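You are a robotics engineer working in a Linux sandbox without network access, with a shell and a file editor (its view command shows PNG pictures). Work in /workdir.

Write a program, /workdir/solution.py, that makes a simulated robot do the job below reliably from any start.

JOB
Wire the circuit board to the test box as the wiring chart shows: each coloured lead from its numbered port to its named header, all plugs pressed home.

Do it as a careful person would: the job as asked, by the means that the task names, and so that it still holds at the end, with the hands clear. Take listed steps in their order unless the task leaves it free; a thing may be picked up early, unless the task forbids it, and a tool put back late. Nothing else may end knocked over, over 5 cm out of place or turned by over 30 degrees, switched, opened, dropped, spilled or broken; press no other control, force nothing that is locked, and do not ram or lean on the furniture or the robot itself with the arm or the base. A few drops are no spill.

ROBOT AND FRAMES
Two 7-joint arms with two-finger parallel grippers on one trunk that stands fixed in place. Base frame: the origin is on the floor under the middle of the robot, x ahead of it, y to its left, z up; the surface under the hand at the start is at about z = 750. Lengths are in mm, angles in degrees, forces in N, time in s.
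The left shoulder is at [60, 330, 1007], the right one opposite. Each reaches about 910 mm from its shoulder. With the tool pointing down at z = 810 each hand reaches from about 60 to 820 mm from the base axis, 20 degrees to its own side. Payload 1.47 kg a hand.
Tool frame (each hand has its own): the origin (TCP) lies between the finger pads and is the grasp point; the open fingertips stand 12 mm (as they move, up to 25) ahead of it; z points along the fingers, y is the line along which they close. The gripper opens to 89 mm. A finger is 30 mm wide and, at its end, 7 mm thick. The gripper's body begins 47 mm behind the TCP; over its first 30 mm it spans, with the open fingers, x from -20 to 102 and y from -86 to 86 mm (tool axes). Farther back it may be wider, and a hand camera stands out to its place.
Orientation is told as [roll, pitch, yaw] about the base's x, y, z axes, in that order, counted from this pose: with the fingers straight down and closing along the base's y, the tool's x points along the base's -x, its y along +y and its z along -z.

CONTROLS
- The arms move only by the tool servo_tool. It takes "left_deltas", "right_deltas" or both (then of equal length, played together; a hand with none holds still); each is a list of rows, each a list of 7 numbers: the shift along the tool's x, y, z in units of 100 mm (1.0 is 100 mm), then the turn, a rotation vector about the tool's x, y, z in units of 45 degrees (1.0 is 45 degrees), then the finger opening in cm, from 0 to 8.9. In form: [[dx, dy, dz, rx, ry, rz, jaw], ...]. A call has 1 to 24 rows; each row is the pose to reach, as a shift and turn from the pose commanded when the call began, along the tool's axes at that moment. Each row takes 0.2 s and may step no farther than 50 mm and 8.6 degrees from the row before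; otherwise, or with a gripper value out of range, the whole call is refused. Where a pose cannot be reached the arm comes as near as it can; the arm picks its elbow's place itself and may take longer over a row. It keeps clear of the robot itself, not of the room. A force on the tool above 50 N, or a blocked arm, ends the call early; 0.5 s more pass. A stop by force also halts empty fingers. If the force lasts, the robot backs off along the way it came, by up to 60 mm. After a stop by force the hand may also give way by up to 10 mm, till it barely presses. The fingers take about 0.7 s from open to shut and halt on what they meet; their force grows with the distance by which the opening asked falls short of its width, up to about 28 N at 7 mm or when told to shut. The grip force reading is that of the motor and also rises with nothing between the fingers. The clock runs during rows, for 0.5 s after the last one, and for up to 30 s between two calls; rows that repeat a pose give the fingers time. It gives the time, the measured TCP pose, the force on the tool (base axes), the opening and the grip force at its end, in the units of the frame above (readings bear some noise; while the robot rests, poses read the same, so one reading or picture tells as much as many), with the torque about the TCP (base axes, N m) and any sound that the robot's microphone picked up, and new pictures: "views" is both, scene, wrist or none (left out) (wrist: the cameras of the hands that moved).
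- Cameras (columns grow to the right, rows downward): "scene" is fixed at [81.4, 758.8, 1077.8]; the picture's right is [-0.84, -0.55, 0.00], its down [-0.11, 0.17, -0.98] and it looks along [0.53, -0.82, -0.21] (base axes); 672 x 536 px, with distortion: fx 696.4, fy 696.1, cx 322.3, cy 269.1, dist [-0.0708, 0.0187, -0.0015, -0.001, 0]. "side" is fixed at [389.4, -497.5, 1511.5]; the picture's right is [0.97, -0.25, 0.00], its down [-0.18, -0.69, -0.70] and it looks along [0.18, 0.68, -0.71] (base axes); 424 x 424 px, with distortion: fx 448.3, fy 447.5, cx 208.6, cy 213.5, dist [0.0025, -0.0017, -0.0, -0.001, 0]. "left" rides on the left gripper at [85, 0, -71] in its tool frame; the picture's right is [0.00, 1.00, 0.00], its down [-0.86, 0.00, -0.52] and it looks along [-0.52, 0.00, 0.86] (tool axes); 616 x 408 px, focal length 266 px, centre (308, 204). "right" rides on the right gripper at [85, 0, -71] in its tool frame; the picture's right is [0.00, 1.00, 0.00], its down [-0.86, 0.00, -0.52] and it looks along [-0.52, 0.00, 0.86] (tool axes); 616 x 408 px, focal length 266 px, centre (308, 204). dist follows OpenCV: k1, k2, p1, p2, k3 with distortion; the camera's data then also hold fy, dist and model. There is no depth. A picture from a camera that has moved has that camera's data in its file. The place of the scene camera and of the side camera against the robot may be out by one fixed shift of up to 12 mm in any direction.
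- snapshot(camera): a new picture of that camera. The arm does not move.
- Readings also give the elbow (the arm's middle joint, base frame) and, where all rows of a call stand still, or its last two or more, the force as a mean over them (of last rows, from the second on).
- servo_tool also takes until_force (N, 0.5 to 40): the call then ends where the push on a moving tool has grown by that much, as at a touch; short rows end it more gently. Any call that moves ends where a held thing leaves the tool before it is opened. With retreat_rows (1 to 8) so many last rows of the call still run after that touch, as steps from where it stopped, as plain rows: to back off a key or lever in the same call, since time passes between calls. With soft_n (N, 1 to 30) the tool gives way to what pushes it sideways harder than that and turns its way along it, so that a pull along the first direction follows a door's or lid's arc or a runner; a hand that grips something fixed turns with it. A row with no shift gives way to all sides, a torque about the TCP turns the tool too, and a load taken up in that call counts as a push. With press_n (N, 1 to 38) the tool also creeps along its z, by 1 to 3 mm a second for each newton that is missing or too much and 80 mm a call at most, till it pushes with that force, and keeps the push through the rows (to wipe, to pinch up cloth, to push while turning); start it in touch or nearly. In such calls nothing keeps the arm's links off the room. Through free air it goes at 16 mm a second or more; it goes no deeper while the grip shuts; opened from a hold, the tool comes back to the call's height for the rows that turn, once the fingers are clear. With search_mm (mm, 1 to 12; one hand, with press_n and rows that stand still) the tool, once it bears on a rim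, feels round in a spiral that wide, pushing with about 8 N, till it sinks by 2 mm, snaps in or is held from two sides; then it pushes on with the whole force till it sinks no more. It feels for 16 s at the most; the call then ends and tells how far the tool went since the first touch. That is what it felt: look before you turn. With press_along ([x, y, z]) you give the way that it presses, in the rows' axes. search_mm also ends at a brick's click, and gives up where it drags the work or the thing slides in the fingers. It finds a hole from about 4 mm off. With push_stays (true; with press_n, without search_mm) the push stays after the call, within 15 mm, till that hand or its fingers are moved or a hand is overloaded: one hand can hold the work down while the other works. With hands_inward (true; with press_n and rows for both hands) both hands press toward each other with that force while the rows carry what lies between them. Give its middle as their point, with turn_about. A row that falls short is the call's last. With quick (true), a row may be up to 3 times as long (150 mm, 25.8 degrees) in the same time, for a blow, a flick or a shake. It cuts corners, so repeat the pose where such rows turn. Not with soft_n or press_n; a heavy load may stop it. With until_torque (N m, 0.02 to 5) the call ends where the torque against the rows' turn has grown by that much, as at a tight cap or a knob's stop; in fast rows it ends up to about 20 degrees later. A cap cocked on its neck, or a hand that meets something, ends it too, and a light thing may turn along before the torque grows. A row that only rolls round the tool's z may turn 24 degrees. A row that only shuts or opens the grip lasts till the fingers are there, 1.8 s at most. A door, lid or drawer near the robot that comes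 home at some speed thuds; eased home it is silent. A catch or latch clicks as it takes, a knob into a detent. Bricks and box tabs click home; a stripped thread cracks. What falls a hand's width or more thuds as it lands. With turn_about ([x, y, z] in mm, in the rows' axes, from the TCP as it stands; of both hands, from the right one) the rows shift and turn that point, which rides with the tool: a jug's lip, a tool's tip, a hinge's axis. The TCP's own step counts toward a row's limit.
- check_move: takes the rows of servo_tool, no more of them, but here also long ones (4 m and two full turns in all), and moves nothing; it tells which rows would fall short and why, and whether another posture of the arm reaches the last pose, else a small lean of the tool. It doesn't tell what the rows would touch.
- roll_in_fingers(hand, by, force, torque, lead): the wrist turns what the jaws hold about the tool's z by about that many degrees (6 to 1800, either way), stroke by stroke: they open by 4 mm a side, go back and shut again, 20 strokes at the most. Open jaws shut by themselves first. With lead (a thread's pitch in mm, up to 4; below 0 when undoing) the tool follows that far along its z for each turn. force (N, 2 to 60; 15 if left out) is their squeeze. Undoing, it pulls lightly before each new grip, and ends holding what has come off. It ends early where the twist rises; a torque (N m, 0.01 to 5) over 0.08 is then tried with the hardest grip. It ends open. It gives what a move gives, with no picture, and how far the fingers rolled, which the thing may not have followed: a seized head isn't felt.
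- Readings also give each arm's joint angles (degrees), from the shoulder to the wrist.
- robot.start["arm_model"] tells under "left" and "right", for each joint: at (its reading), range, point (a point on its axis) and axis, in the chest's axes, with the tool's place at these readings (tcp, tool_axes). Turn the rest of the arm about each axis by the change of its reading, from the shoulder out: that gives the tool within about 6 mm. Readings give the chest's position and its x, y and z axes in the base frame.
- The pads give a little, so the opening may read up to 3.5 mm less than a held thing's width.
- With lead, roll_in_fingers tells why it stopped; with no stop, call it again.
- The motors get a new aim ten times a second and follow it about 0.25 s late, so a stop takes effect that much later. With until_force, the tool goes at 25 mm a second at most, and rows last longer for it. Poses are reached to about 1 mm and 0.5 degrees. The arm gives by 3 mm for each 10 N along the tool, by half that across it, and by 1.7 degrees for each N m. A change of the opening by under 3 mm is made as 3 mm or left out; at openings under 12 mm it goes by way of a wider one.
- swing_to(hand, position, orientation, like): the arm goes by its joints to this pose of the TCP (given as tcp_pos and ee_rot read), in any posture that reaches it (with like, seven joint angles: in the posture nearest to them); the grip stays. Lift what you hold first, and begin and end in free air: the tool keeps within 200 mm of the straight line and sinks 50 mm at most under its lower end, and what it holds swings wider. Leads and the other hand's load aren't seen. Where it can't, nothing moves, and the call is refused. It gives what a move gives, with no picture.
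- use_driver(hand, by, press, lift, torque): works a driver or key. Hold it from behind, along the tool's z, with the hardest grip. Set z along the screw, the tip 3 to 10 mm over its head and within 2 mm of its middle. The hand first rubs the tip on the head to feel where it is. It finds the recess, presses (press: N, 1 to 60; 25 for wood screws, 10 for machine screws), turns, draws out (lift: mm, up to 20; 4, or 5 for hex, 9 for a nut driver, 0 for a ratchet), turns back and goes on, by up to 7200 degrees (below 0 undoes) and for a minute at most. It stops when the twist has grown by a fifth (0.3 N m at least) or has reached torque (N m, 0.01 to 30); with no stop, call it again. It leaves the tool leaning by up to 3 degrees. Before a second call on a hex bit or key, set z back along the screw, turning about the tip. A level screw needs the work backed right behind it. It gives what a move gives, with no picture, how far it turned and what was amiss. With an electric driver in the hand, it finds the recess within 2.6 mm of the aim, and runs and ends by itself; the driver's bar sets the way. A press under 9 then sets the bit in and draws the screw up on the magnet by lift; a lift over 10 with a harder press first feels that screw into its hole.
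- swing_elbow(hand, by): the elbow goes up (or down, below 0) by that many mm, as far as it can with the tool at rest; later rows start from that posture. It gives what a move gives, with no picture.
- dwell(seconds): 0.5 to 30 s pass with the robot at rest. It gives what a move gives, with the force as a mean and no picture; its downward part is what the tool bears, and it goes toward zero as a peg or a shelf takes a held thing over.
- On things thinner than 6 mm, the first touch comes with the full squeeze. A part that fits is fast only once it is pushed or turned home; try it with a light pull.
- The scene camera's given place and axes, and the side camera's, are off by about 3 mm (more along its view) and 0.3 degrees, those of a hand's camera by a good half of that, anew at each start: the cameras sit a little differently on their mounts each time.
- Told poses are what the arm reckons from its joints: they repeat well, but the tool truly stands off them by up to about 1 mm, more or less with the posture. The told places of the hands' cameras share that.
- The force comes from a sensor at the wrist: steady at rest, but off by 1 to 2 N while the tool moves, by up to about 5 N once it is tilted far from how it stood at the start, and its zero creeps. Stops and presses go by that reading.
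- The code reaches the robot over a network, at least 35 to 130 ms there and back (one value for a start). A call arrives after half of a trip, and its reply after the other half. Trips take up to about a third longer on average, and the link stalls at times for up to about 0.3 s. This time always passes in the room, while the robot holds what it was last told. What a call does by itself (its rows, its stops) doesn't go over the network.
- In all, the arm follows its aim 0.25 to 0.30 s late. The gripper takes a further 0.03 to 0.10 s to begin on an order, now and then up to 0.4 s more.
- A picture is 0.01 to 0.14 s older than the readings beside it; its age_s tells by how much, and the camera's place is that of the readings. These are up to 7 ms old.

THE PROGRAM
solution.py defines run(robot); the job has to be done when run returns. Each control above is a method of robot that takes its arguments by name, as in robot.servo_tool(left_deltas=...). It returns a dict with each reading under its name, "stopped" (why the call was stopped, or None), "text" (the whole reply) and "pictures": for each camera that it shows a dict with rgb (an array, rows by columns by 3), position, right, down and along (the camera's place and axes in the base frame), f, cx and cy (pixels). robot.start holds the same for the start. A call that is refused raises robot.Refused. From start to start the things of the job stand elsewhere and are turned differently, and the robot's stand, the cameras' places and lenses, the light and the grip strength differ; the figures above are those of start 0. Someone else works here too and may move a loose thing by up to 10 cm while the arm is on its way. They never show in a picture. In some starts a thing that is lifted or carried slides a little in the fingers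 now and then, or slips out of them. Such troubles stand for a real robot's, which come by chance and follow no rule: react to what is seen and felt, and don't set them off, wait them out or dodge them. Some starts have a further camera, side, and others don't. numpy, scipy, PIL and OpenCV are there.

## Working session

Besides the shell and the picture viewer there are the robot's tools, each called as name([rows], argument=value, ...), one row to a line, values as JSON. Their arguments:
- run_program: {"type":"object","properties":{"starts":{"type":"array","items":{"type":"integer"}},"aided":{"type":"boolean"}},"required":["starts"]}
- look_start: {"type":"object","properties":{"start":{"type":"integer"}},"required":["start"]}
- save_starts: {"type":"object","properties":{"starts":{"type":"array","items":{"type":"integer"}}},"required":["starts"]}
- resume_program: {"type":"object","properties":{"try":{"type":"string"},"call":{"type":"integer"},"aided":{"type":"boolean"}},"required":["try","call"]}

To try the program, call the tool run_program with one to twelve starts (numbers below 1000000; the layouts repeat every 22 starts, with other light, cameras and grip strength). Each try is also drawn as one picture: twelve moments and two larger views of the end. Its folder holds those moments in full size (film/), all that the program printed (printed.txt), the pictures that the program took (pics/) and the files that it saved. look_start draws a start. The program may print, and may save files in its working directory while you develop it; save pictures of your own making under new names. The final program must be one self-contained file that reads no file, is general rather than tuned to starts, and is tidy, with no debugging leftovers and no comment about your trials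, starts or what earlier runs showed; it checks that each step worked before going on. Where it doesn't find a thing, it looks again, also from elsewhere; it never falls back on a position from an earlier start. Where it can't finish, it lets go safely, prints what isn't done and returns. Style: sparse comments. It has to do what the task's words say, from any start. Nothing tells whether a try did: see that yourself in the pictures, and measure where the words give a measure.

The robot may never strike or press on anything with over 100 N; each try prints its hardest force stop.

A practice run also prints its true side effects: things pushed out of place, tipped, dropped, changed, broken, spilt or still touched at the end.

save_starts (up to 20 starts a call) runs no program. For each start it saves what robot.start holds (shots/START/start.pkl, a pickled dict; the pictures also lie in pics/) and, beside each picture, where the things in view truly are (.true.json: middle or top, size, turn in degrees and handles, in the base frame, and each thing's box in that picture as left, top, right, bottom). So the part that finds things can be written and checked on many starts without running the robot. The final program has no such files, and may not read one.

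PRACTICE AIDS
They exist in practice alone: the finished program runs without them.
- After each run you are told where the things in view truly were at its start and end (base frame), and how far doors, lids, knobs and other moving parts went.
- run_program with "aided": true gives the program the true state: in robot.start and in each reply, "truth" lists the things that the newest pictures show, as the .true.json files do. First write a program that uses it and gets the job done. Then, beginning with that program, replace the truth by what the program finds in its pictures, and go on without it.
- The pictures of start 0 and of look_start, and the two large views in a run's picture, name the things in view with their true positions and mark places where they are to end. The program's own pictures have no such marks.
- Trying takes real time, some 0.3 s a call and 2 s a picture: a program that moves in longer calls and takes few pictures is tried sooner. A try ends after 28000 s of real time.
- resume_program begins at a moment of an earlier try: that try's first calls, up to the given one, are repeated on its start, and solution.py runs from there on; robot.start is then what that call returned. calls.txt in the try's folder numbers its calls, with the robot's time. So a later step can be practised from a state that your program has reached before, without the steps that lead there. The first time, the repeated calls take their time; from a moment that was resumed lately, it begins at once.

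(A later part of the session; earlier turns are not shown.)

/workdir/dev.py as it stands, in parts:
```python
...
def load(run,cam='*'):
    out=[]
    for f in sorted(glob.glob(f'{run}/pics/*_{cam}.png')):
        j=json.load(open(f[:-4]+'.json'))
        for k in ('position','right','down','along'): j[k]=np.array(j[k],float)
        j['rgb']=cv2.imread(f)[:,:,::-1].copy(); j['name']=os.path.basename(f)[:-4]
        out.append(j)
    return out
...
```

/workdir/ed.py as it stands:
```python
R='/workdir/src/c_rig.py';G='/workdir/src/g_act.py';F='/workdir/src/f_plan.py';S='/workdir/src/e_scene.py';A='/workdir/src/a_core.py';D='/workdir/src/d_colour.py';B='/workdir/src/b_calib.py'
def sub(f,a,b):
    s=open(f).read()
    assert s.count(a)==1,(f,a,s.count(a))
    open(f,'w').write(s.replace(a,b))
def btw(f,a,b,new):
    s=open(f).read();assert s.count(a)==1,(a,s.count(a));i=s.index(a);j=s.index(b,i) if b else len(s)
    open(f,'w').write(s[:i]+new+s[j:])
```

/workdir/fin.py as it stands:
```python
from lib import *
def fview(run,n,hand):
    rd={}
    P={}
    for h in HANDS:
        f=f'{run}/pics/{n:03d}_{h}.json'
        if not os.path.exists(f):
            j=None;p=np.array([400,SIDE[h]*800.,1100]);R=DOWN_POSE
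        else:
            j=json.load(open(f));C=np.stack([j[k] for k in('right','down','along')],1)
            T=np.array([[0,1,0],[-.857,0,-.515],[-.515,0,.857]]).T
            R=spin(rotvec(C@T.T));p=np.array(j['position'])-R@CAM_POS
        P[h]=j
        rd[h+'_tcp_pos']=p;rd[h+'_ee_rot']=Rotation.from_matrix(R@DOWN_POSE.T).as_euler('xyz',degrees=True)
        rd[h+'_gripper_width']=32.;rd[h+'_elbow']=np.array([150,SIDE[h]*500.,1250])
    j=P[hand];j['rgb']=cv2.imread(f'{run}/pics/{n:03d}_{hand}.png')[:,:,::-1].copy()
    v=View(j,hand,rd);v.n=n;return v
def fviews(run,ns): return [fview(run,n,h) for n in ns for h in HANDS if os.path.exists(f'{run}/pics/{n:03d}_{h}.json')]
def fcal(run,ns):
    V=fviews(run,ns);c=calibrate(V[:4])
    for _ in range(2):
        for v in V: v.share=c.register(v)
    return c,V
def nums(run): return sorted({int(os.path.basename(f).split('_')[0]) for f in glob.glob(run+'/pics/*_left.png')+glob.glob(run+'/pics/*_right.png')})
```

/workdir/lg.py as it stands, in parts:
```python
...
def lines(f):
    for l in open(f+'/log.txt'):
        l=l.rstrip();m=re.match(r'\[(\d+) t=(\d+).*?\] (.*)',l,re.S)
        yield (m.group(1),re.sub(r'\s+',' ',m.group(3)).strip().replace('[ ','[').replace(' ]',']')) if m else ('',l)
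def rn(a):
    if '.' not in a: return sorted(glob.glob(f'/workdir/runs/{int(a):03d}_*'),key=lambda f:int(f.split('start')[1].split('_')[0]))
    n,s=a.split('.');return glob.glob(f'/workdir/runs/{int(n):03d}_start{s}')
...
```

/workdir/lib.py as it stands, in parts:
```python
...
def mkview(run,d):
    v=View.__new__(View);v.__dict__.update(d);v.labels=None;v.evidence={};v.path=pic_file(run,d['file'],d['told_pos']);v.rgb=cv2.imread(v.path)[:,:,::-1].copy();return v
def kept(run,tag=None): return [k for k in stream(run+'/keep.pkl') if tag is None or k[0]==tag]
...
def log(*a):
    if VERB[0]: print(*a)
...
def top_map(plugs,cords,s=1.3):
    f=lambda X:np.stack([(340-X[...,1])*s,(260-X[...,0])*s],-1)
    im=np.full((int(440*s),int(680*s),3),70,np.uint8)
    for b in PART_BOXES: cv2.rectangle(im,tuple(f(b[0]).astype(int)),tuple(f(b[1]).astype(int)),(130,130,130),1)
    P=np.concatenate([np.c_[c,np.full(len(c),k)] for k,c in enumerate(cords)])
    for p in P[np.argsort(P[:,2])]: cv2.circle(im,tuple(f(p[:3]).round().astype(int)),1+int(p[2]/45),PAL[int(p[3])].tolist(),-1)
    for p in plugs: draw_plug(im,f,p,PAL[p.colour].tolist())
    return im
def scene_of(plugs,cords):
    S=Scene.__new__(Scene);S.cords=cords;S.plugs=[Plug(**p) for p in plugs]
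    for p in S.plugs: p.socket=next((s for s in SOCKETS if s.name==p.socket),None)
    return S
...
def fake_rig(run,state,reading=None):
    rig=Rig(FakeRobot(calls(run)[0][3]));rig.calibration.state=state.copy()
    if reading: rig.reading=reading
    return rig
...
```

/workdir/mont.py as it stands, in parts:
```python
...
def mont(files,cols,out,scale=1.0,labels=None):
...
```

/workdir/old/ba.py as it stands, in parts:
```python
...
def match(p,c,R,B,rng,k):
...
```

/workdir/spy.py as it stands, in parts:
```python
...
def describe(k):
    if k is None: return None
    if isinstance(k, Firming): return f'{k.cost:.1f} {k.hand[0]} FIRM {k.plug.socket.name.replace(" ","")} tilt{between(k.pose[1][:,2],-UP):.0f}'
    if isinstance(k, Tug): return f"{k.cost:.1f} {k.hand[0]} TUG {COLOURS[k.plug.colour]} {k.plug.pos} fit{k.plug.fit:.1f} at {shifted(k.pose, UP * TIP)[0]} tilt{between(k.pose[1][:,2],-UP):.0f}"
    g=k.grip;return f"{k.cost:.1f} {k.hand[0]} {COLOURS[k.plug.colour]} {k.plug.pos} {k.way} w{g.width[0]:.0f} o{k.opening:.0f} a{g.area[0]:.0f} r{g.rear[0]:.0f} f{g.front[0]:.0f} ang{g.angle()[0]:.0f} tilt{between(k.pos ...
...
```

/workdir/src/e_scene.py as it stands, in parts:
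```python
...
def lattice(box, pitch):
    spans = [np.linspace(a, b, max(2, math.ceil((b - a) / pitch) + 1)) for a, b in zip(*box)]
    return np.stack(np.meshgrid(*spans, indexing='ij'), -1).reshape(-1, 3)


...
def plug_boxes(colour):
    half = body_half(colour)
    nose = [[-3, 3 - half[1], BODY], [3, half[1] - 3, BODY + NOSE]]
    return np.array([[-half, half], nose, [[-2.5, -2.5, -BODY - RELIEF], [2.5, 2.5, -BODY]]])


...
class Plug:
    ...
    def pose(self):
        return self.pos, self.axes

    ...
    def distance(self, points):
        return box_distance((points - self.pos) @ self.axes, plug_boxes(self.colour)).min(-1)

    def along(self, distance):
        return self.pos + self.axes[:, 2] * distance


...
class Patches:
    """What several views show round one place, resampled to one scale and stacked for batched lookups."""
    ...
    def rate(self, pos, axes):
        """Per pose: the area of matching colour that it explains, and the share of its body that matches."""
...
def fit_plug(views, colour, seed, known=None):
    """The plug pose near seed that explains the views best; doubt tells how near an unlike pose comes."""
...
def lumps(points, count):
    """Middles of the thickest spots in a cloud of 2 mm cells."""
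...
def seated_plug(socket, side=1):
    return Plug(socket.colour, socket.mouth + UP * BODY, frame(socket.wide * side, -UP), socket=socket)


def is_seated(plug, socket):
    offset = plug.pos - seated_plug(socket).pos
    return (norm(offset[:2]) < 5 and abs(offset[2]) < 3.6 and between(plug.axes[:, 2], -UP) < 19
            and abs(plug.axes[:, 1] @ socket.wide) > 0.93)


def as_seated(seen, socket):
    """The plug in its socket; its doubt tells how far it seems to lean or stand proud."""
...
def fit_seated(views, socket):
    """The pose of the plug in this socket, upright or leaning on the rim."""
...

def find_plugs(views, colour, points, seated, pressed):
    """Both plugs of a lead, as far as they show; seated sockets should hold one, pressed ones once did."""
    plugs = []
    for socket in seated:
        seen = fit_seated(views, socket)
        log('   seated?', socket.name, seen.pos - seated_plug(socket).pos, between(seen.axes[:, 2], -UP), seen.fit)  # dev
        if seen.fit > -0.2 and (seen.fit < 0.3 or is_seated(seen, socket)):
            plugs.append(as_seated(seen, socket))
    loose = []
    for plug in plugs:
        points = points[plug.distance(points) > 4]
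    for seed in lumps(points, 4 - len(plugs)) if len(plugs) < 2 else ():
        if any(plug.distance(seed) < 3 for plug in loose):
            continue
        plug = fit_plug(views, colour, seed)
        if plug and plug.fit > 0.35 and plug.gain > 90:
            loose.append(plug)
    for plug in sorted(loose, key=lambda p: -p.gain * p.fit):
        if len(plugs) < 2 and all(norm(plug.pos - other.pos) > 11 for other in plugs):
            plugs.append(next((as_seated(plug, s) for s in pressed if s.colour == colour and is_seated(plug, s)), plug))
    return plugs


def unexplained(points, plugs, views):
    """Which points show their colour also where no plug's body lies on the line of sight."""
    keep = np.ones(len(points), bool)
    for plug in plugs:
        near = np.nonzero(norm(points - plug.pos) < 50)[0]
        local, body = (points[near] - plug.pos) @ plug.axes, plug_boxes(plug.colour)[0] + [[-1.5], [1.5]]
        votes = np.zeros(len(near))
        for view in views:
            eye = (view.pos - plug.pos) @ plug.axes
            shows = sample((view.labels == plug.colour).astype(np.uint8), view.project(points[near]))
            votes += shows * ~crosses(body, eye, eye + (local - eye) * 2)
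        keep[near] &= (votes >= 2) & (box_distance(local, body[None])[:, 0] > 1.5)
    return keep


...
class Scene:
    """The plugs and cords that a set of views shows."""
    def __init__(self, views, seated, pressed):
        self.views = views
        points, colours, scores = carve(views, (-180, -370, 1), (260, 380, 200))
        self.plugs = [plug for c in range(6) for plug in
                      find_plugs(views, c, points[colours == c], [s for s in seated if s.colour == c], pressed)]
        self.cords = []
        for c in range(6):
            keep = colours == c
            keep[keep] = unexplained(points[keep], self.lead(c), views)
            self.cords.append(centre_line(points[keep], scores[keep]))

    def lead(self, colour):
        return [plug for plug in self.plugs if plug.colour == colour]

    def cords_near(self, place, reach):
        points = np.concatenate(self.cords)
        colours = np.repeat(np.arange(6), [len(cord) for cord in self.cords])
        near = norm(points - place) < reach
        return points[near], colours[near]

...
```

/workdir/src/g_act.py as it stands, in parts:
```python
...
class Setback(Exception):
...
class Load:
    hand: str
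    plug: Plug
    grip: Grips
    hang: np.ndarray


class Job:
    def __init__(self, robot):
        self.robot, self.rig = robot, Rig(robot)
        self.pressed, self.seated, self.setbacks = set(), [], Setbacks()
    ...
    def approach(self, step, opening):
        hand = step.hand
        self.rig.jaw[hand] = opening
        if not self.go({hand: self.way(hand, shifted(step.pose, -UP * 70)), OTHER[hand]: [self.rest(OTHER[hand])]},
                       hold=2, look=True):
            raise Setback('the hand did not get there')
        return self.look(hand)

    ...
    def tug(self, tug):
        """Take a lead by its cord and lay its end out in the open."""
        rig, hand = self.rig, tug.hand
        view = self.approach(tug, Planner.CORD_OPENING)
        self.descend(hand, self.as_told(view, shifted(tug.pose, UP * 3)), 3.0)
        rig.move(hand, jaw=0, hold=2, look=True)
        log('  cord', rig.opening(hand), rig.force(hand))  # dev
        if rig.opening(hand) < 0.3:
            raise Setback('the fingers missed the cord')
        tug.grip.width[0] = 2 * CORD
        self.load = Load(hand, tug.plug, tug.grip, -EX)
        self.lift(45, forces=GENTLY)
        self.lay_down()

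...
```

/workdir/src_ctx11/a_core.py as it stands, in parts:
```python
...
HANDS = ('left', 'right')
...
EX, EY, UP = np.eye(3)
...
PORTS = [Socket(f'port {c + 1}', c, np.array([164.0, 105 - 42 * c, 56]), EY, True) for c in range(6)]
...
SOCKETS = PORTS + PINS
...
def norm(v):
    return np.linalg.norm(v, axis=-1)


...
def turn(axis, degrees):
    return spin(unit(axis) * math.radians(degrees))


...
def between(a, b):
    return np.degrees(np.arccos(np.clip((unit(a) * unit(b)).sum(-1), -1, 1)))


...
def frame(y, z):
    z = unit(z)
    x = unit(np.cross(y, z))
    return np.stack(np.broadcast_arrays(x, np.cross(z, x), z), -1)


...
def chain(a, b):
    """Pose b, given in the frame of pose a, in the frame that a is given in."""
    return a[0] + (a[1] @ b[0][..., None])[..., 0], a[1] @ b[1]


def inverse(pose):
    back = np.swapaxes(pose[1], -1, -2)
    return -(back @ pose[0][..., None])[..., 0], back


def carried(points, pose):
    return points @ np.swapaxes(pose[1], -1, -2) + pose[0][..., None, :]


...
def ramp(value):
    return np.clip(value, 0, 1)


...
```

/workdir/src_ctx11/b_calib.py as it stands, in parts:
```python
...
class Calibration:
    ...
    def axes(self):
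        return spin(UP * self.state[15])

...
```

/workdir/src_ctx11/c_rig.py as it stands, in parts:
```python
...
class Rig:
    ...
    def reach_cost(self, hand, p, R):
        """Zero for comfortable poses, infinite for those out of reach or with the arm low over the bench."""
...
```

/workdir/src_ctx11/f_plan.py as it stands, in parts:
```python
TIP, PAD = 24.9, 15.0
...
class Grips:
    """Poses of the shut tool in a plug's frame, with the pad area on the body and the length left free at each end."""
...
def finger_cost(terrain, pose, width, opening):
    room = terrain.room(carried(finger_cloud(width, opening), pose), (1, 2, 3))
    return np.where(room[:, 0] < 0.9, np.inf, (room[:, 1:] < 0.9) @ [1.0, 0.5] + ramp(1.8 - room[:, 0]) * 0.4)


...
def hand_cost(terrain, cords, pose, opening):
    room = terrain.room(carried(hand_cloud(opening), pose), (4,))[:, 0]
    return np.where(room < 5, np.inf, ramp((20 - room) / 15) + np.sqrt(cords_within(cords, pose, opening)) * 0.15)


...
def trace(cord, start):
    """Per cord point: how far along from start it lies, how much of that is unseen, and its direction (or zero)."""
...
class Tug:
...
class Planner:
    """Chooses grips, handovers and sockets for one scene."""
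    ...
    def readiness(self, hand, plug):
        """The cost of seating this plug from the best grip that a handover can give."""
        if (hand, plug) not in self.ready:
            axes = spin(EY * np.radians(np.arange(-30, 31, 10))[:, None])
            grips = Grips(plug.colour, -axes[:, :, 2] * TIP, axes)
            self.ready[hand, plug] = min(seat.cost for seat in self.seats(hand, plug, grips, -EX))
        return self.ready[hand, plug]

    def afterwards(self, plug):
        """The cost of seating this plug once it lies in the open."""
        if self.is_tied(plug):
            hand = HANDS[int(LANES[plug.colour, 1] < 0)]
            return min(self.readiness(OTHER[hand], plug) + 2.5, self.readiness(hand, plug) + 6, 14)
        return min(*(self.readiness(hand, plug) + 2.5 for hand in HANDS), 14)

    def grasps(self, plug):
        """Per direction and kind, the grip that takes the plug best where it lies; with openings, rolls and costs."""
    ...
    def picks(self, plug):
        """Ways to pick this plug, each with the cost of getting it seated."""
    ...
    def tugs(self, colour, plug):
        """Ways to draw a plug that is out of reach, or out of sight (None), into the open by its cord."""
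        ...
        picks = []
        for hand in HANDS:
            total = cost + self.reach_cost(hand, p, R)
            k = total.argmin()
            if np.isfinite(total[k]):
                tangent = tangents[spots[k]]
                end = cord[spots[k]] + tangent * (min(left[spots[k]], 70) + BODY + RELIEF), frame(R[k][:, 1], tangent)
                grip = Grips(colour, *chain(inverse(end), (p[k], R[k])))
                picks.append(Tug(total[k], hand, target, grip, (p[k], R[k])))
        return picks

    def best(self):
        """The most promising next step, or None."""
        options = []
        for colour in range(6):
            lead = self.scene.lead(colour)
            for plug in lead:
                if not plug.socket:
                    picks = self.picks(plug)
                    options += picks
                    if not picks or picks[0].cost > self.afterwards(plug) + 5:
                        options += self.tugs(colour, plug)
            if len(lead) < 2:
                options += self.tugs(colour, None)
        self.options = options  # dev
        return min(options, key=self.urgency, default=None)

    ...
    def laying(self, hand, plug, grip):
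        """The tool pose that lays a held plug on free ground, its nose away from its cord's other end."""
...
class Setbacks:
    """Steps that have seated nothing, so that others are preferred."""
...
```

```bash
cd /workdir && export OMP_NUM_THREADS=1 OPENBLAS_NUM_THREADS=1 && cat > u4.py <<'E'
from lib import *
import re
rows=[l.split() for l in open('u3.txt')]
rows=[r for r in rows if r[2]!='FAN']+[r for r in rows if r[2]=='FAN'][::6]
for r in rows:
    run='/workdir/runs/'+(r[0] if r[0][0]=='0' else '0'+r[0]);name=r[2] if r[2]!='port' else 'port '+r[3]
    d=[k[2] for k in kept(run,'scene') if k[1]>=int(r[1])][0];S=[x for x in SOCKETS if x.name==name][0]
    V=[mkview(run,v) for v in d['views']];seen=fit_seated(V,S);P=seated_plug(S)
    q=fit_plug(V,S.colour,P.pos,known=seen);pa=Patches(V,S.colour,P.pos);g=pa.rate(seen.pos[None],seen.axes[None])[0][0]/pa.weights.sum();g2=pa.rate(q.pos[None],q.axes[None])[0][0]/pa.weights.sum()
    print(r[0],r[1],name,f'seen {seen.fit:.2f} {g:.0f} | free {q.fit:.2f} {g2:.0f} {q.gain:.0f}',q.pos-P.pos,f'{between(q.axes[:,2],-UP):.0f}',is_seated(q,S),flush=True)
E
timeout 170 python u4.py > u4.txt 2>&1 &
cat > u5.py <<'E'
from fin import *
run='runs/024_start115'
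c,V=fcal(run,[932,933,934,935]);sc=Scene(V,SOCKETS[1:],set(SOCKETS[1:]))
pickle.dump((c.state,[dict(p.__dict__,socket=p.socket and p.socket.name) for p in sc.plugs],sc.cords),open('v/s115.pkl','wb'))
rig=fake_rig('/workdir/runs/023_start93',c.state);pl=Planner(rig,sc,Setbacks());plug=sc.lead(0)[1]
print(plug.axes,'grasps',pl.grasps(plug) is not None,'picks',len(pl.picks(plug)),'tugs',[(t.cost) for t in pl.tugs(0,plug)],pl.afterwards(plug),[pl.readiness(h,plug) for h in HANDS])
a,u,t=trace(sc.cords[0],plug.along(-18));o=np.argsort(a)[:45];print(np.c_[a,u,norm(t),sc.cords[0]][o].round(0))
cv2.imwrite('v/a.png',top_map(sc.plugs,sc.cords))
E
python u5.py; sed -n 44,98p src/e_scene.py; sed -n 500,520p src/f_plan.py; wait; cat u4.txt
```

```text
[[ 0.05  0.92 -0.39]
 [-0.21  0.4   0.89]
 [ 0.98  0.04  0.21]] grasps False picks 0 tugs [] 4.432005876014856 [np.float64(1.5595696321776165), np.float64(1.9320058760148564)]
[[  1.   0.   1.  90. 149.  12.]
 [  3.   0.   1.  89. 150.  16.]
 [  3.   0.   1.  91. 147.  11.]
 [  6.   0.   1.  93. 145.  12.]
 [  6.   0.   1.  88. 150.  19.]
 [  9.   0.   1.  94. 143.  11.]
 [ 11.   0.   1.  96. 141.  11.]
 [ 14.   0.   1.  98. 139.  11.]
 [ 16.   0.   1. 101. 138.  12.]
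 [ 19.   0.   1. 103. 136.  13.]
 [ 22.   0.   1. 105. 134.  14.]
 [ 26.   0.   1. 107. 131.  16.]
 [ 30.   0.   1. 108. 127.  19.]
 [ 33.   0.   1. 108. 124.  20.]
 [ 37.   0.   1. 109. 121.  21.]
 [ 40.   0.   1. 109. 117.  23.]
 [ 43.   0.   0. 109. 114.  24.]
 [ 60.   7.   1. 108.  97.  31.]
 [ 63.   7.   1. 109.  94.  30.]
 [ 66.   7.   1. 109.  91.  30.]
 [ 69.   7.   1. 110.  88.  30.]
 [ 73.   7.   0. 110.  83.  30.]
 [ 83.   7.   0. 108.  73.  33.]
 [ 84.   7.   0. 109.  72.  28.]
 [ 86.   7.   1. 107.  70.  34.]
 [ 90.   7.   1. 107.  66.  35.]
 [ 93.   7.   1. 107.  62.  36.]
 [ 96.   7.   1. 107.  60.  36.]
 [ 99.   7.   1. 107.  56.  36.]
 [102.   7.   1. 107.  54.  37.]
 [105.   7.   1. 106.  50.  36.]
 [108.   7.   1. 106.  46.  37.]
 [112.   7.   1. 106.  42.  37.]
 [115.   7.   1. 105.  39.  36.]
 [118.   7.   1. 105.  35.  36.]
 [121.   7.   1. 105.  32.  36.]
 [124.   7.   1. 105.  30.  36.]
 [129.   7.   1. 104.  25.  34.]
 [132.   7.   1. 103.  22.  32.]
 [135.   7.   1. 103.  19.  30.]
 [138.   7.   1. 102.  16.  29.]
 [143.   7.   1. 101.  12.  27.]
 [145.   7.   1. 100.  10.  25.]
 [149.   7.   1.  99.   6.  23.]
 [152.   7.   1.  98.   4.  22.]]
    return points[keep], colours[keep], scores[keep]


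def bench_heights():
    x, y = np.arange(-400, 500)[:, None], np.arange(-600, 600)
    height = np.where(np.abs(y) < 260, np.clip((x - CHART_FOOT) / CHART_LEAN, 0, 300), 0).astype(np.float32)
    height[x[:, 0] < TABLE_EDGE - 6] = -200
    height[:, np.abs(y) > 405] = 110
    for box in PART_BOXES:
        inside = (x >= box[0, 0]) & (x <= box[1, 0]) & (y >= box[0, 1]) & (y <= box[1, 1])
        height[inside] = np.maximum(height[inside], box[1, 2])
    return height


class Terrain:
    """Heights of the bench and of some plugs round a place, widened by several margins."""
    BENCH, CORNER = bench_heights(), np.array([-400, -600])
    MARGINS = (0, 1, 2, 4, 8)

    def __init__(self, plugs=(), middle=(50, 0), reach=600):
        first = np.maximum(np.round(middle[:2]).astype(int) - reach - self.CORNER, 0)
        self.low = first + self.CORNER
        self.heights = [self.BENCH[first[0]:first[0] + 2 * reach, first[1]:first[1] + 2 * reach].copy()]
        for plug in plugs:
            if np.abs(plug.pos[:2] - middle[:2]).max() < reach - 25:
                points = plug.solid()
                np.maximum.at(self.heights[0], self.cells(points), points[:, 2])
        self.heights += [cv2.dilate(self.heights[0], cv2.getStructuringElement(cv2.MORPH_ELLIPSE, (2 * m + 1,) * 2))
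                         for m in self.MARGINS[1:]]

    def cells(self, points):
        index = np.clip((points[..., :2] - self.low + 0.5).astype(int), 0, np.array(self.heights[0].shape) - 1)
        return index[..., 0], index[..., 1]

    def at(self, points, level):
        return self.heights[level][self.cells(points)]

    def room(self, points, levels):
        """Per set of points (last but one axis): its least height over the terrain, for some of the margins."""
        cells = self.cells(points)
        return np.stack([(points[..., 2] - self.heights[level][cells]).min(-1) for level in levels], -1)


GROUND = Terrain()


def lattice(box, pitch):
    spans = [np.linspace(a, b, max(2, math.ceil((b - a) / pitch) + 1)) for a, b in zip(*box)]
    return np.stack(np.meshgrid(*spans, indexing='ij'), -1).reshape(-1, 3)


def body_half(colour):
    return np.array([THICK / 2, WIDTH[colour] / 2, BODY])


        hull = carried(np.concatenate([corners(box) for box in plug_boxes(plug.colour)]), (offset, axes))
        fingers = carried(finger_cloud(grip.width[0], grip.width[0] + 14), (np.zeros(3), R))
        lowest = np.concatenate([hull, fingers], 1)[..., 2].min(1)
        turn_cost = (axes[:, 2, 2] ** 2 * 2 + (between(R[:, :, 2], -UP) / 50) ** 2 + norm(rotvec(R @ here[1].T)) * 0.4)
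        best, least = None, np.inf
        for k in np.argsort(cost)[:200:4]:
            if cost[k] < least:
                p = places[k] - offset * [1, 1, 0]
                p[:, 2] = np.maximum(places[k, 2], GROUND.at(p, 4)) + 4 - lowest
                total = cost[k] + turn_cost + 1 - axes[:, :2, 2] @ unit((places[k] - anchor)[:2])
                total += hand_cost(GROUND, np.zeros((0, 3)), (p, R), 40) + self.rig.reach_cost(hand, p, R)
                if total.min() < least:
                    best, least = (p[total.argmin()], R[total.argmin()]), total.min()
        return best

    def takes(self, held, to_seat):
        """Grips that the other hand can take beside the one held, each with an offset to come in from and a cost."""
        fingers = np.concatenate([skin(box, 3) for box in gripper_boxes(held.width[0])[:2]])
        giver = [carried(cloud, held.single()) for cloud in (fingers, hand_cloud(held.width[0]))]
        pads = giver[0][norm(giver[0]) < 42]
        found = []
019_start68 432 CPU seen 0.32 166 | free 0.83 481 502 [-2.31 13.49  1.06] 82 False
019_start70 792 USB seen 0.17 82 | free 0.21 81 107 [-0.93 -0.59  1.9 ] 12 True
019_start70 843 USB seen 0.15 75 | free 0.20 80 102 [-1.12 -2.1   1.55] 18 True
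019_start70 891 USB seen 0.14 66 | free 0.19 63 92 [-1.37 -0.41  1.61] 15 True
019_start76 156 SERIAL seen 0.29 45 | free 0.29 44 75 [-0.36  0.29 -0.26] 3 True
019_start76 169 SERIAL seen -0.04 19 | free -0.04 20 37 [-0.55 -0.06 -0.02] 3 True
019_start76 207 SERIAL seen 0.23 43 | free 0.23 43 64 [-0.23  0.21 -0.25] 1 True
019_start76 234 SERIAL seen 0.02 26 | free 0.02 25 42 [-0.57  0.28 -0.27] 1 True
019_start76 284 SERIAL seen 0.28 84 | free 0.28 82 108 [-0.39  0.02 -0.14] 1 True
019_start76 829 port 3 seen 0.34 95 | free 0.32 93 129 [ 0.24  1.23 -0.63] 2 True
021_start84 194 SERIAL seen 0.17 29 | free 0.10 44 60 [-0.74 -0.38 -0.44] 23 False
021_start84 231 SERIAL seen 0.04 28 | free 0.04 28 51 [-0.36  0.37 -0.4 ] 1 True
021_start89 784 port 3 seen 0.24 104 | free 0.62 173 204 [-0.94 -5.58  1.45] 22 False
021_start89 853 port 4 seen 0.27 43 | free 0.28 44 66 [-0.06 -0.   -0.46] 2 True
023_start95 641 USB seen 0.34 107 | free 0.88 279 318 [ 0.52 -8.07  2.54] 31 False
023_start95 673 USB seen -0.07 -12 | free 0.86 289 334 [ -2.09 -14.03  -0.14] 59 False
023_start95 699 USB seen 0.04 24 | free 0.87 315 360 [ -1.99 -13.81  -0.09] 59 False
023_start95 715 USB seen -0.07 -14 | free 0.85 280 326 [ -1.97 -13.87  -0.03] 60 False
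023_start95 735 USB seen 0.07 31 | free 0.88 318 364 [ -1.94 -13.88  -0.03] 59 False
023_start95 751 USB seen -0.11 -25 | free 0.87 294 341 [ -2.13 -14.11  -0.22] 58 False
023_start95 767 USB seen 0.01 14 | free 0.87 322 367 [ -1.89 -13.9    0.07] 59 False
023_start95 785 USB seen -0.07 -13 | free 0.86 293 338 [ -2.12 -14.01  -0.24] 59 False
023_start95 801 USB seen 0.01 21 | free 0.86 308 351 [ -1.97 -13.93   0.14] 59 False
023_start95 814 USB seen -0.13 -30 | free 0.86 293 337 [ -2.03 -14.02  -0.22] 59 False
019_start69 411 FAN seen 0.30 142 | free 0.42 186 240 [ 1.27 -3.76  4.48] 15 False
019_start74 548 FAN seen 0.30 103 | free 0.36 127 158 [0.77 1.39 0.01] 20 False
019_start77 513 FAN seen 0.34 132 | free 0.35 137 174 [-0.18 -0.32 -0.55] 2 True
021_start85 1218 FAN seen 0.29 95 | free 0.28 98 131 [-0.01 -0.46  1.06] 3 True
021_start89 572 FAN seen 0.30 100 | free 0.31 103 145 [-0.55 -1.23  0.74] 5 True
023_start92 704 FAN seen 0.29 136 | free 0.29 138 173 [-0.27  0.5   0.67] 8 True
23_start100 411 FAN seen 0.29 122 | free 0.33 134 174 [-0.15  1.26  0.74] 5 True
23_start100 691 FAN seen 0.11 81 | free 0.12 82 123 [0.52 0.11 0.38] 3 True
23_start101 567 FAN seen 0.35 106 | free 0.39 111 140 [-0.23  0.41  1.04] 2 True
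23_start101 730 FAN seen 0.35 119 | free 0.36 118 149 [-0.14  0.87  0.85] 2 True
23_start102 777 FAN seen 0.31 106 | free 0.31 106 145 [-0.07  0.39  0.42] 3 True
```

View /workdir/runs/024_start107/film.png

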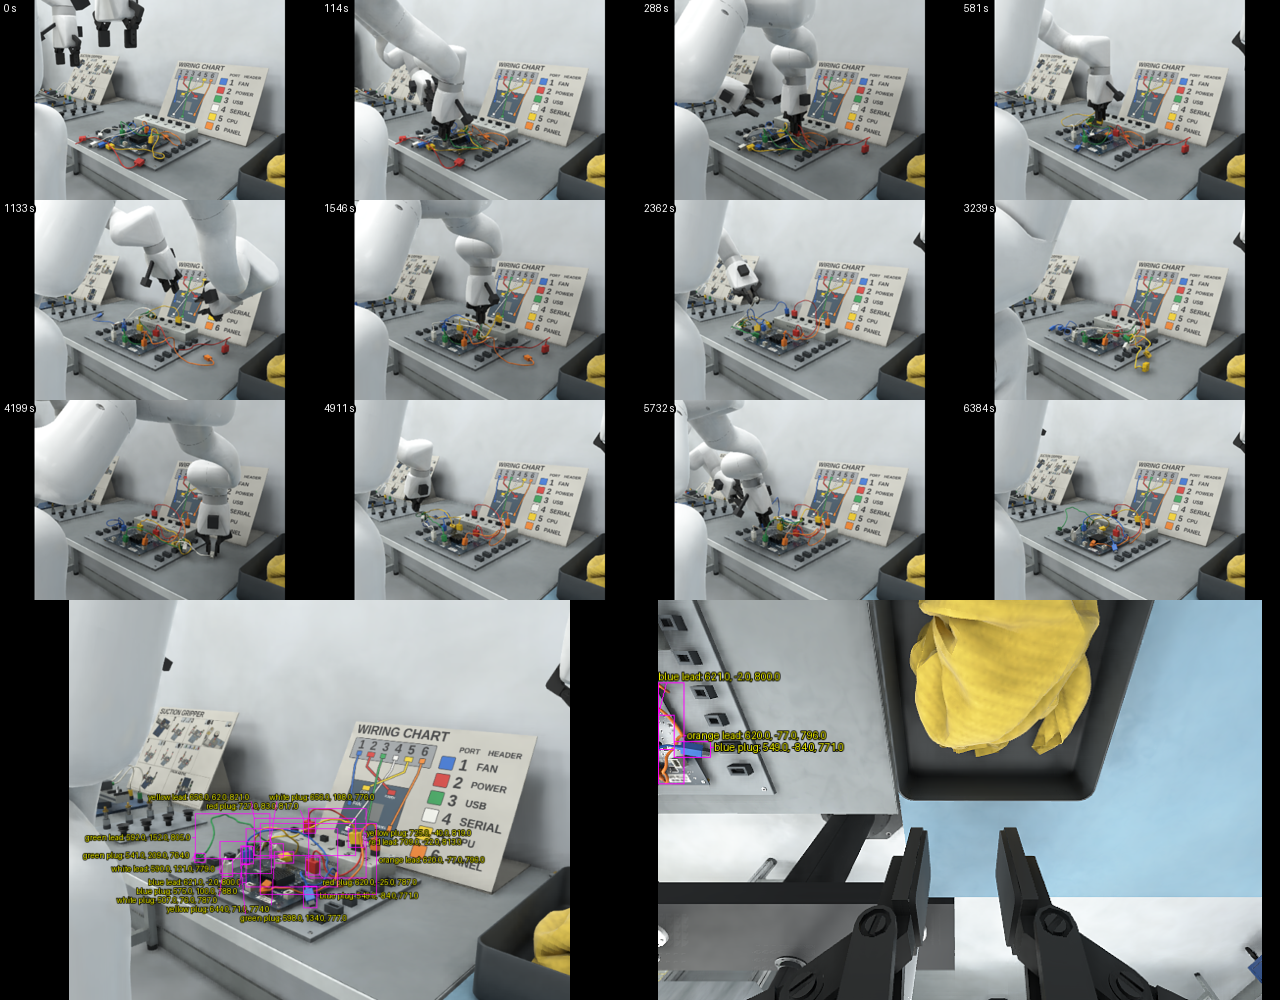

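```bash
cd /workdir && export OMP_NUM_THREADS=1 OPENBLAS_NUM_THREADS=1 && python - <<'E'
from ed import *
btw(S,'def find_plugs(','def unexplained(','''def find_plugs(views, colour, points, seated, pressed):
    """Both plugs of a lead, as far as they show; seated sockets should hold one, pressed ones once did."""
    plugs, loose = [], []
    for socket in (s for s in pressed if s.colour == colour):
        seen = fit_seated(views, socket)
        log('   seated?', socket.name, seen.pos - seated_plug(socket).pos, between(seen.axes[:, 2], -UP), seen.fit)  # dev
        beside = fit_plug(views, colour, seen.pos, seen) if -0.2 < seen.fit < 0.5 else None
        if beside and beside.fit > max(0.35, seen.fit + 0.15) and not is_seated(beside, socket):
            loose.append(beside)
        elif socket in seated and seen.fit > -0.2 and (seen.fit < 0.3 or is_seated(seen, socket)):
            plugs.append(as_seated(seen, socket))
    for plug in plugs:
        points = points[plug.distance(points) > 4]
    for seed in lumps(points, 4 - len(plugs)) if len(plugs) < 2 else ():
        if any(plug.distance(seed) < 3 for plug in loose):
            continue
        plug = fit_plug(views, colour, seed)
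        if plug and plug.fit > 0.35 and plug.gain > 90:
            loose.append(plug)
    for plug in sorted(loose, key=lambda p: -p.gain * p.fit):
        if len(plugs) < 2 and all(norm(plug.pos - other.pos) > 11 for other in plugs):
            plugs.append(next((as_seated(plug, s) for s in pressed if s.colour == colour and is_seated(plug, s)), plug))
    return plugs


''')
sub(S,'''        self.plugs = [plug for c in range(6) for plug in
                      find_plugs(views, c, points[colours == c], [s for s in seated if s.colour == c], pressed)]
''','''        self.plugs = [plug for c in range(6) for plug in find_plugs(views, c, points[colours == c], seated, pressed)]
''')
sub(F,'''    plug: Plug
    grip: Grips
    pose: tuple


@dataclass
class Firming''','''    plug: Plug
    grip: Grips
    pose: tuple
    opening: float


@dataclass
class Firming''')
sub(F,"picks.append(Tug(total[k], hand, target, grip, (p[k], R[k])))","picks.append(Tug(total[k], hand, target, grip, (p[k], R[k]), self.CORD_OPENING))")
sub(F,'''    def best(self):
''','''    def pinches(self, plug):
        """Ways to draw a wedged plug into the open by any part of it that the fingers reach."""
        R = np.array([frame(turn(UP, yaw) @ EY, turn(UP, bearing) @ turn(EY, tilt) @ -UP)
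                      for tilt, bearing in APPROACHES for yaw in range(0, 360, 15)])
        offsets = np.array(list(itertools.product(range(-32, 33, 4), [0], np.array([-2, 1, 4]) - TIP)))
        p, R = (plug.pos + offsets @ R.transpose(0, 2, 1)).reshape(-1, 3), np.repeat(R, len(offsets), 0)
        solid = np.concatenate([lattice(box, 3.5) for box in plug_boxes(plug.colour)]) @ plug.axes.T + plug.pos
        local = carried(solid, inverse((p, R)))
        inside = (np.abs(local[..., 0]) < PAD) & (local[..., 2] < TIP)
        low, high = np.where(inside, local[..., 1], 99).min(1), np.where(inside, local[..., 1], -99).max(1)
        p, widths, bite = p + R[:, :, 1] * (low + high)[:, None] / 2, np.ceil((high - low) / 2) * 2, inside.sum(1)
        cost = (1 - np.abs(R[:, :, 1] @ plug.axes).max(1)) * 20 + ramp(1 - bite / 60) * 5
        cost += (between(R[:, :, 2], -UP) / 35) ** 2 + self.setbacks.cost(Tug, plug, p, R)
        cost[bite < 12] = np.inf
        terrain, cords = self.scene.terrain(plug.pos, plug), self.scene.cords_near(plug.pos, 220)[0]
        for width in np.unique(widths[np.isfinite(cost)]):
            ok = np.isfinite(cost) & (widths == width)
            cost[ok] += finger_cost(terrain, (p[ok], R[ok]), width, width + 8)
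        order = np.argsort(cost)[:min(240, np.isfinite(cost).sum())]
        if not len(order):
            return []
        p, R, widths = p[order], R[order], widths[order]
        cost = cost[order] + hand_cost(terrain, cords, (p, R), 30) + self.afterwards(plug) + 6
        pinches = []
        for hand in HANDS:
            total = cost + self.reach_cost(hand, p, R)
            k = total.argmin()
            if np.isfinite(total[k]):
                grip = Grips(plug.colour, *chain(inverse(plug.pose), (p[k], R[k])))
                pinches.append(Tug(total[k], hand, plug, grip, (p[k], R[k]), widths[k] + 8))
        return pinches

    def best(self):
''')
sub(F,'''                    options += picks
''','''                    options += picks or self.pinches(plug)
''')
sub(G,'''        """Take a lead by its cord and lay its end out in the open."""''','''        """Take a lead by its cord or by a corner of its plug, and lay its end out in the open."""''')
sub(G,"view = self.approach(tug, Planner.CORD_OPENING)","view = self.approach(tug, tug.opening)")
sub(G,"raise Setback('the fingers missed the cord')","raise Setback('the fingers missed the lead')")
E
cat > u6.py <<'E'
from fin import *
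import resource
st,pl_,co=pickle.load(open('v/s115.pkl','rb'));sc=scene_of(pl_,co)
rig=fake_rig('/workdir/runs/023_start93',st);sb=Setbacks();plug=sc.lead(0)[1]
for i in range(4):
    pl=Planner(rig,sc,sb);t=time.time();b=pl.best();print(time.time()-t,b.cost,b.hand,b.opening,b.pose[0],b.pose[1].T.ravel(),'grip',b.grip.pos,b.grip.area, 'lay',pl.laying(b.hand,plug,b.grip)[0]);sb.steps.append(b)
print(resource.getrusage(0).ru_maxrss/1e3)
run='runs/024_start109'
for ns in([1027,1028,1029,1030],[1047,1048,1049,1050],[1053,1054,1055,1056]):
    c,V=fcal(run,ns)
    for seated in (SOCKETS,[s for s in SOCKETS if s is not PORTS[3]]):
        sc=Scene(V,seated,set(SOCKETS));print(sum(bool(p.socket) for p in sc.plugs),[(p.socket and p.socket.name,p.pos,p.axes[:,2],p.fit,p.doubt) for p in sc.lead(3)])
    rig.calibration.state=c.state.copy();pl=Planner(rig,sc,Setbacks());b=pl.best();print(describe(b))
E
python u6.py > u6.txt 2>&1 &
cat > u7.py <<'E'
from fin import *
run='runs/024_start107';N=nums(run);both=[n for n in N if all(os.path.exists(f'{run}/pics/{n:03d}_{h}.png') for h in HANDS)]
G=[n for n in both if all(n+k in both for k in range(4)) and n+4 not in both];print(len(G),G)
out=[]
for target in (480,750,1000,1300,1650,2110):
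    n=min(G,key=lambda n:abs(n-target));c,V=fcal(run,range(n,n+4));sc=Scene(V,[],set(SOCKETS));im=top_map(sc.plugs,sc.cords,0.95);cv2.putText(im,f'{n} '+' '.join(p.socket.name for p in sc.plugs if p.socket),(5,15),0,.4,(255,255,255));out.append(im)
mont(out,2,'v/a.png')
E
python u7.py; wait; cat u6.txt
```

```text
69 [117, 223, 284, 349, 391, 469, 481, 492, 510, 521, 539, 569, 611, 629, 675, 728, 758, 774, 791, 807, 846, 873, 890, 927, 971, 988, 1019, 1031, 1057, 1089, 1157, 1200, 1243, 1256, 1270, 1283, 1301, 1327, 1340, 1374, 1388, 1403, 1465, 1474, 1492, 1515, 1574, 1588, 1616, 1631, 1647, 1664, 1679, 1722, 1741, 1753, 1784, 1797, 1851, 1867, 1937, 1952, 1968, 1983, 1997, 2033, 2049, 2093, 2102]
1.3040573596954346 11.158474678739902 left 26.0 [ 73.97 188.1   40.41] [ 0.26 -0.97  0.   -0.97 -0.26 -0.    0.    0.   -1.  ] grip [[18.19  3.   28.45]] [12.48] lay [ 92.48 301.5   36.39]
0.8472080230712891 13.423089061639216 left 44.0 [ 66.41 159.47  40.41] [ 0.87  0.5   0.    0.5  -0.87  0.    0.    0.   -1.  ] grip [[ 23.8  -15.27   5.83]] [99.49] lay [ 64.37 297.22  36.39]
0.9957101345062256 16.512113865885382 right 42.0 [ 80.03 171.3   45.49] [ 0.88  0.24  0.41  0.21 -0.97  0.1   0.42 -0.   -0.91] grip [[26.97  2.11 12.11]] [34.71] lay [  0.83 258.79  42.73]
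0.8938188552856445 18.937752535311315 right 28.0 [ 69.67 179.39  42.5 ] [-0.25  0.92  0.31  0.95  0.16  0.28  0.21  0.37 -0.91] grip [[21.84 -4.31 22.8 ]] [18.93] lay [  1.07 270.45  42.46]
351.928
11 [('SERIAL', array([-56. ,  55. ,  37.6]), array([-0., -0., -1.]), 0.0, np.float64(0.04425178093851878)), (None, array([165.08, -16.26,  66.79]), array([-0.14, -0.86, -0.49]), np.float64(0.518724267039234), np.float64(0.9803344245271839))]
11 [('SERIAL', array([-56. ,  55. ,  37.6]), array([-0., -0., -1.]), 0.0, np.float64(0.04425178093851878)), (None, array([165.08, -16.26,  66.79]), array([-0.14, -0.86, -0.49]), np.float64(0.518724267039234), np.float64(0.9803344245271839))]
13.6 r white [165.08 -16.26  66.79] pass twice w16 o24 a76 r-22 f12 ang100 tilt39 roll0
12 [('SERIAL', array([-56. ,  55. ,  37.6]), array([-0., -0., -1.]), 0.0, np.float64(-0.1737964412572423)), ('port 4', array([164., -21.,  67.]), array([-0., -0., -1.]), 0.0, 2.2)]
11 [('SERIAL', array([-56. ,  55. ,  37.6]), array([-0., -0., -1.]), 0.0, np.float64(-0.1737964412572423))]
16.7 l TUG white [ 95.84 -39.7   71.32] fit0.0 at [ 81.45 -39.75  59.1 ] tilt0
11 [('SERIAL', array([-56. ,  55. ,  37.6]), array([-0., -0., -1.]), 0.0, np.float64(0.1499857075812253)), (None, array([165.86, -14.49,  67.83]), array([-0.39, -0.78, -0.49]), np.float64(0.5574029539709907), np.float64(0.9585174159149267))]
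11 [('SERIAL', array([-56. ,  55. ,  37.6]), array([-0., -0., -1.]), 0.0, np.float64(0.1499857075812253)), (None, array([165.86, -14.49,  67.83]), array([-0.39, -0.78, -0.49]), np.float64(0.5574029539709907), np.float64(0.9585174159149267))]
12.3 r white [165.86 -14.49  67.83] pass twice w16 o29 a76 r-22 f12 ang100 tilt40 roll0
```

View /workdir/v/a.png

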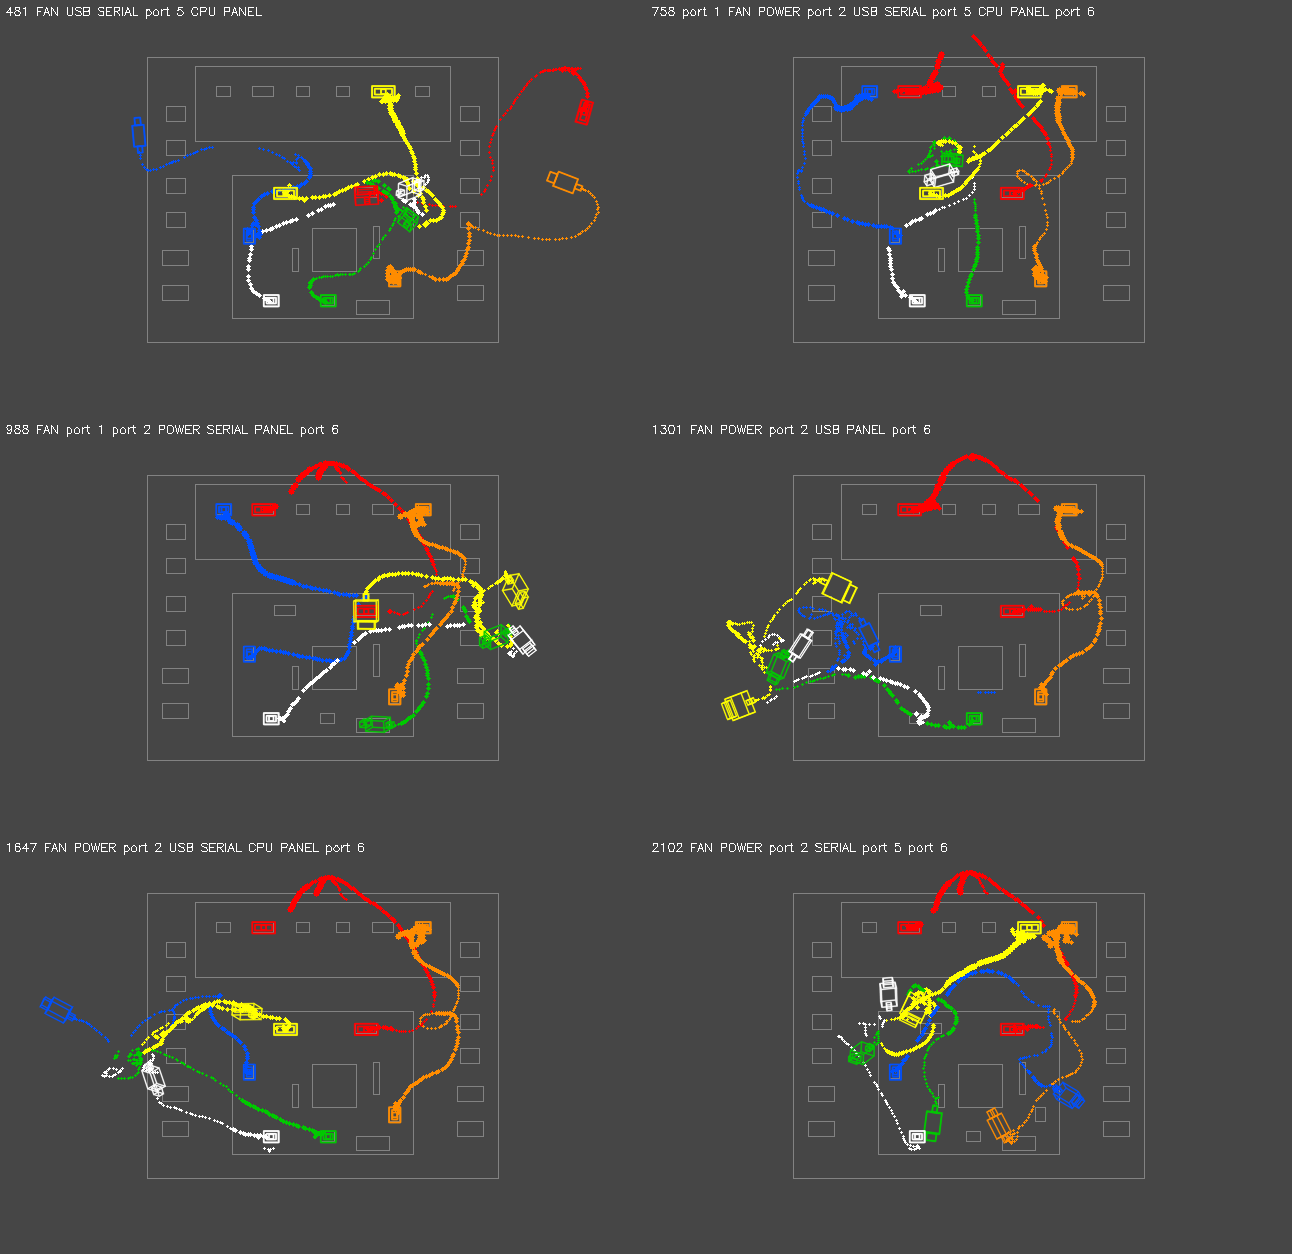

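```bash
cd /workdir && export OMP_NUM_THREADS=1 OPENBLAS_NUM_THREADS=1 && python - <<'E'
from ed import *
sub(S,'''        beside = fit_plug(views, colour, seen.pos, seen) if -0.2 < seen.fit < 0.5 else None
        if beside and beside.fit > max(0.35, seen.fit + 0.15) and not is_seated(beside, socket):
''','''        beside = fit_beside(views, socket, seen)
        if beside:
''')
sub(S,'''def find_plugs(''','''def fit_beside(views, socket, seen):
    """A plug lying on or by the socket that explains the views clearly better than the seated one; or None."""
    if not -0.2 < seen.fit < 0.5:
        return None
    seeds = socket.mouth + UP * 7 + np.array([0 * EX, EX, -EX, EY, -EY]) * 10
    plugs = filter(None, (fit_plug(views, socket.colour, seed, seen) for seed in seeds))
    plug = max(plugs, key=lambda plug: plug.gain, default=seen)
    return plug if plug.fit > max(0.35, seen.fit + 0.15) and not is_seated(plug, socket) else None


def find_plugs(''')
E
cat > u4.py <<'E'
from lib import *
import lg,re
rows=[]
for b in ('19','21','23'):
  for run in lg.rn(b):
    for n,l in lg.lines(run):
        m=re.match(r'seated\? (.*) \[(.*)\] (\S+) (\S+)',l)
        if m and -0.2<float(m[4])<0.5: rows.append((run,n,m[1]))
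rows=[r for r in rows if r[2]!='FAN']+[r for r in rows if r[2]=='FAN'][::6]
print(len(rows))
for run,n,name in rows[int(sys.argv[1])::2]:
    run=os.path.abspath(run)
    d=[k[2] for k in kept(run,'scene') if k[1]>=n][0];S=[x for x in SOCKETS if x.name==name][0]
    V=[mkview(run,v) for v in d['views']];seen=fit_seated(V,S);P=seated_plug(S);t=time.time()
    q=fit_beside(V,S,seen)
    print(run[-11:],n,name,f'{seen.fit:.2f}',*([f'LOOSE {q.fit:.2f} {q.gain:.0f}',q.pos-P.pos,f'{between(q.axes[:,2],-UP):.0f}'] if q else []),flush=True)
E
timeout 200 python u4.py 0 > u40.txt 2>&1 &
timeout 200 python u4.py 1 > u41.txt 2>&1; wait; cat u40.txt u41.txt | sort | cut -c1-100; sed -i '/^for i in range(4)/,+1d' u6.py; python u6.py | cut -c1-330
```

```text
                                          ^^^^^^^
                                          ^^^^^^^
    d=[k[2] for k in kept(run,'scene') if k[1]>=n][0];S=[x for x in SOCKETS if x.name==name][0]
    d=[k[2] for k in kept(run,'scene') if k[1]>=n][0];S=[x for x in SOCKETS if x.name==name][0]
  File "/workdir/u4.py", line 13, in <module>
  File "/workdir/u4.py", line 13, in <module>
108
108
Traceback (most recent call last):
Traceback (most recent call last):
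TypeError: '>=' not supported between instances of 'int' and 'str'
TypeError: '>=' not supported between instances of 'int' and 'str'
132.988
11 [('SERIAL', array([-56. ,  55. ,  37.6]), array([-0., -0., -1.]), 0.0, np.float64(0.04425178093851878)), (None, array([164.46, -16.16,  66.01]), array([-0.18, -0.86, -0.47]), np.float64(0.5189705892165929), np.float64(0.9936768644007433))]
11 [('SERIAL', array([-56. ,  55. ,  37.6]), array([-0., -0., -1.]), 0.0, np.float64(0.04425178093851878)), (None, array([164.46, -16.16,  66.01]), array([-0.18, -0.86, -0.47]), np.float64(0.5189705892165929), np.float64(0.9936768644007433))]
14.6 r TUG white [164.46 -16.16  66.01] fit0.5 at [102.13 -37.56  62.86] tilt25
11 [('SERIAL', array([-56. ,  55. ,  37.6]), array([-0., -0., -1.]), 0.0, np.float64(-0.1737964412572423)), (None, array([165.43, -11.12,  62.46]), array([ 0.  ,  0.83, -0.55]), np.float64(0.4589744414596208), np.float64(0.8978896717338585))]
11 [('SERIAL', array([-56. ,  55. ,  37.6]), array([-0., -0., -1.]), 0.0, np.float64(-0.1737964412572423)), (None, array([165.43, -11.12,  62.46]), array([ 0.  ,  0.83, -0.55]), np.float64(0.4589744414596208), np.float64(0.8978896717338585))]
14.3 l TUG white [165.43 -11.12  62.46] fit0.5 at [ 81.45 -39.75  59.1 ] tilt0
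11 [('SERIAL', array([-56. ,  55. ,  37.6]), array([-0., -0., -1.]), 0.0, np.float64(0.1499857075812253)), (None, array([165.85, -15.12,  63.1 ]), array([-0.16, -0.88, -0.44]), np.float64(0.5252200271518173), np.float64(0.8786038711336415))]
11 [('SERIAL', array([-56. ,  55. ,  37.6]), array([-0., -0., -1.]), 0.0, np.float64(0.1499857075812253)), (None, array([165.85, -15.12,  63.1 ]), array([-0.16, -0.88, -0.44]), np.float64(0.5252200271518173), np.float64(0.8786038711336415))]
15.1 r white [165.85 -15.12  63.1 ] pass twice w12 o25 a67 r-23 f11 ang110 tilt46 roll0
```

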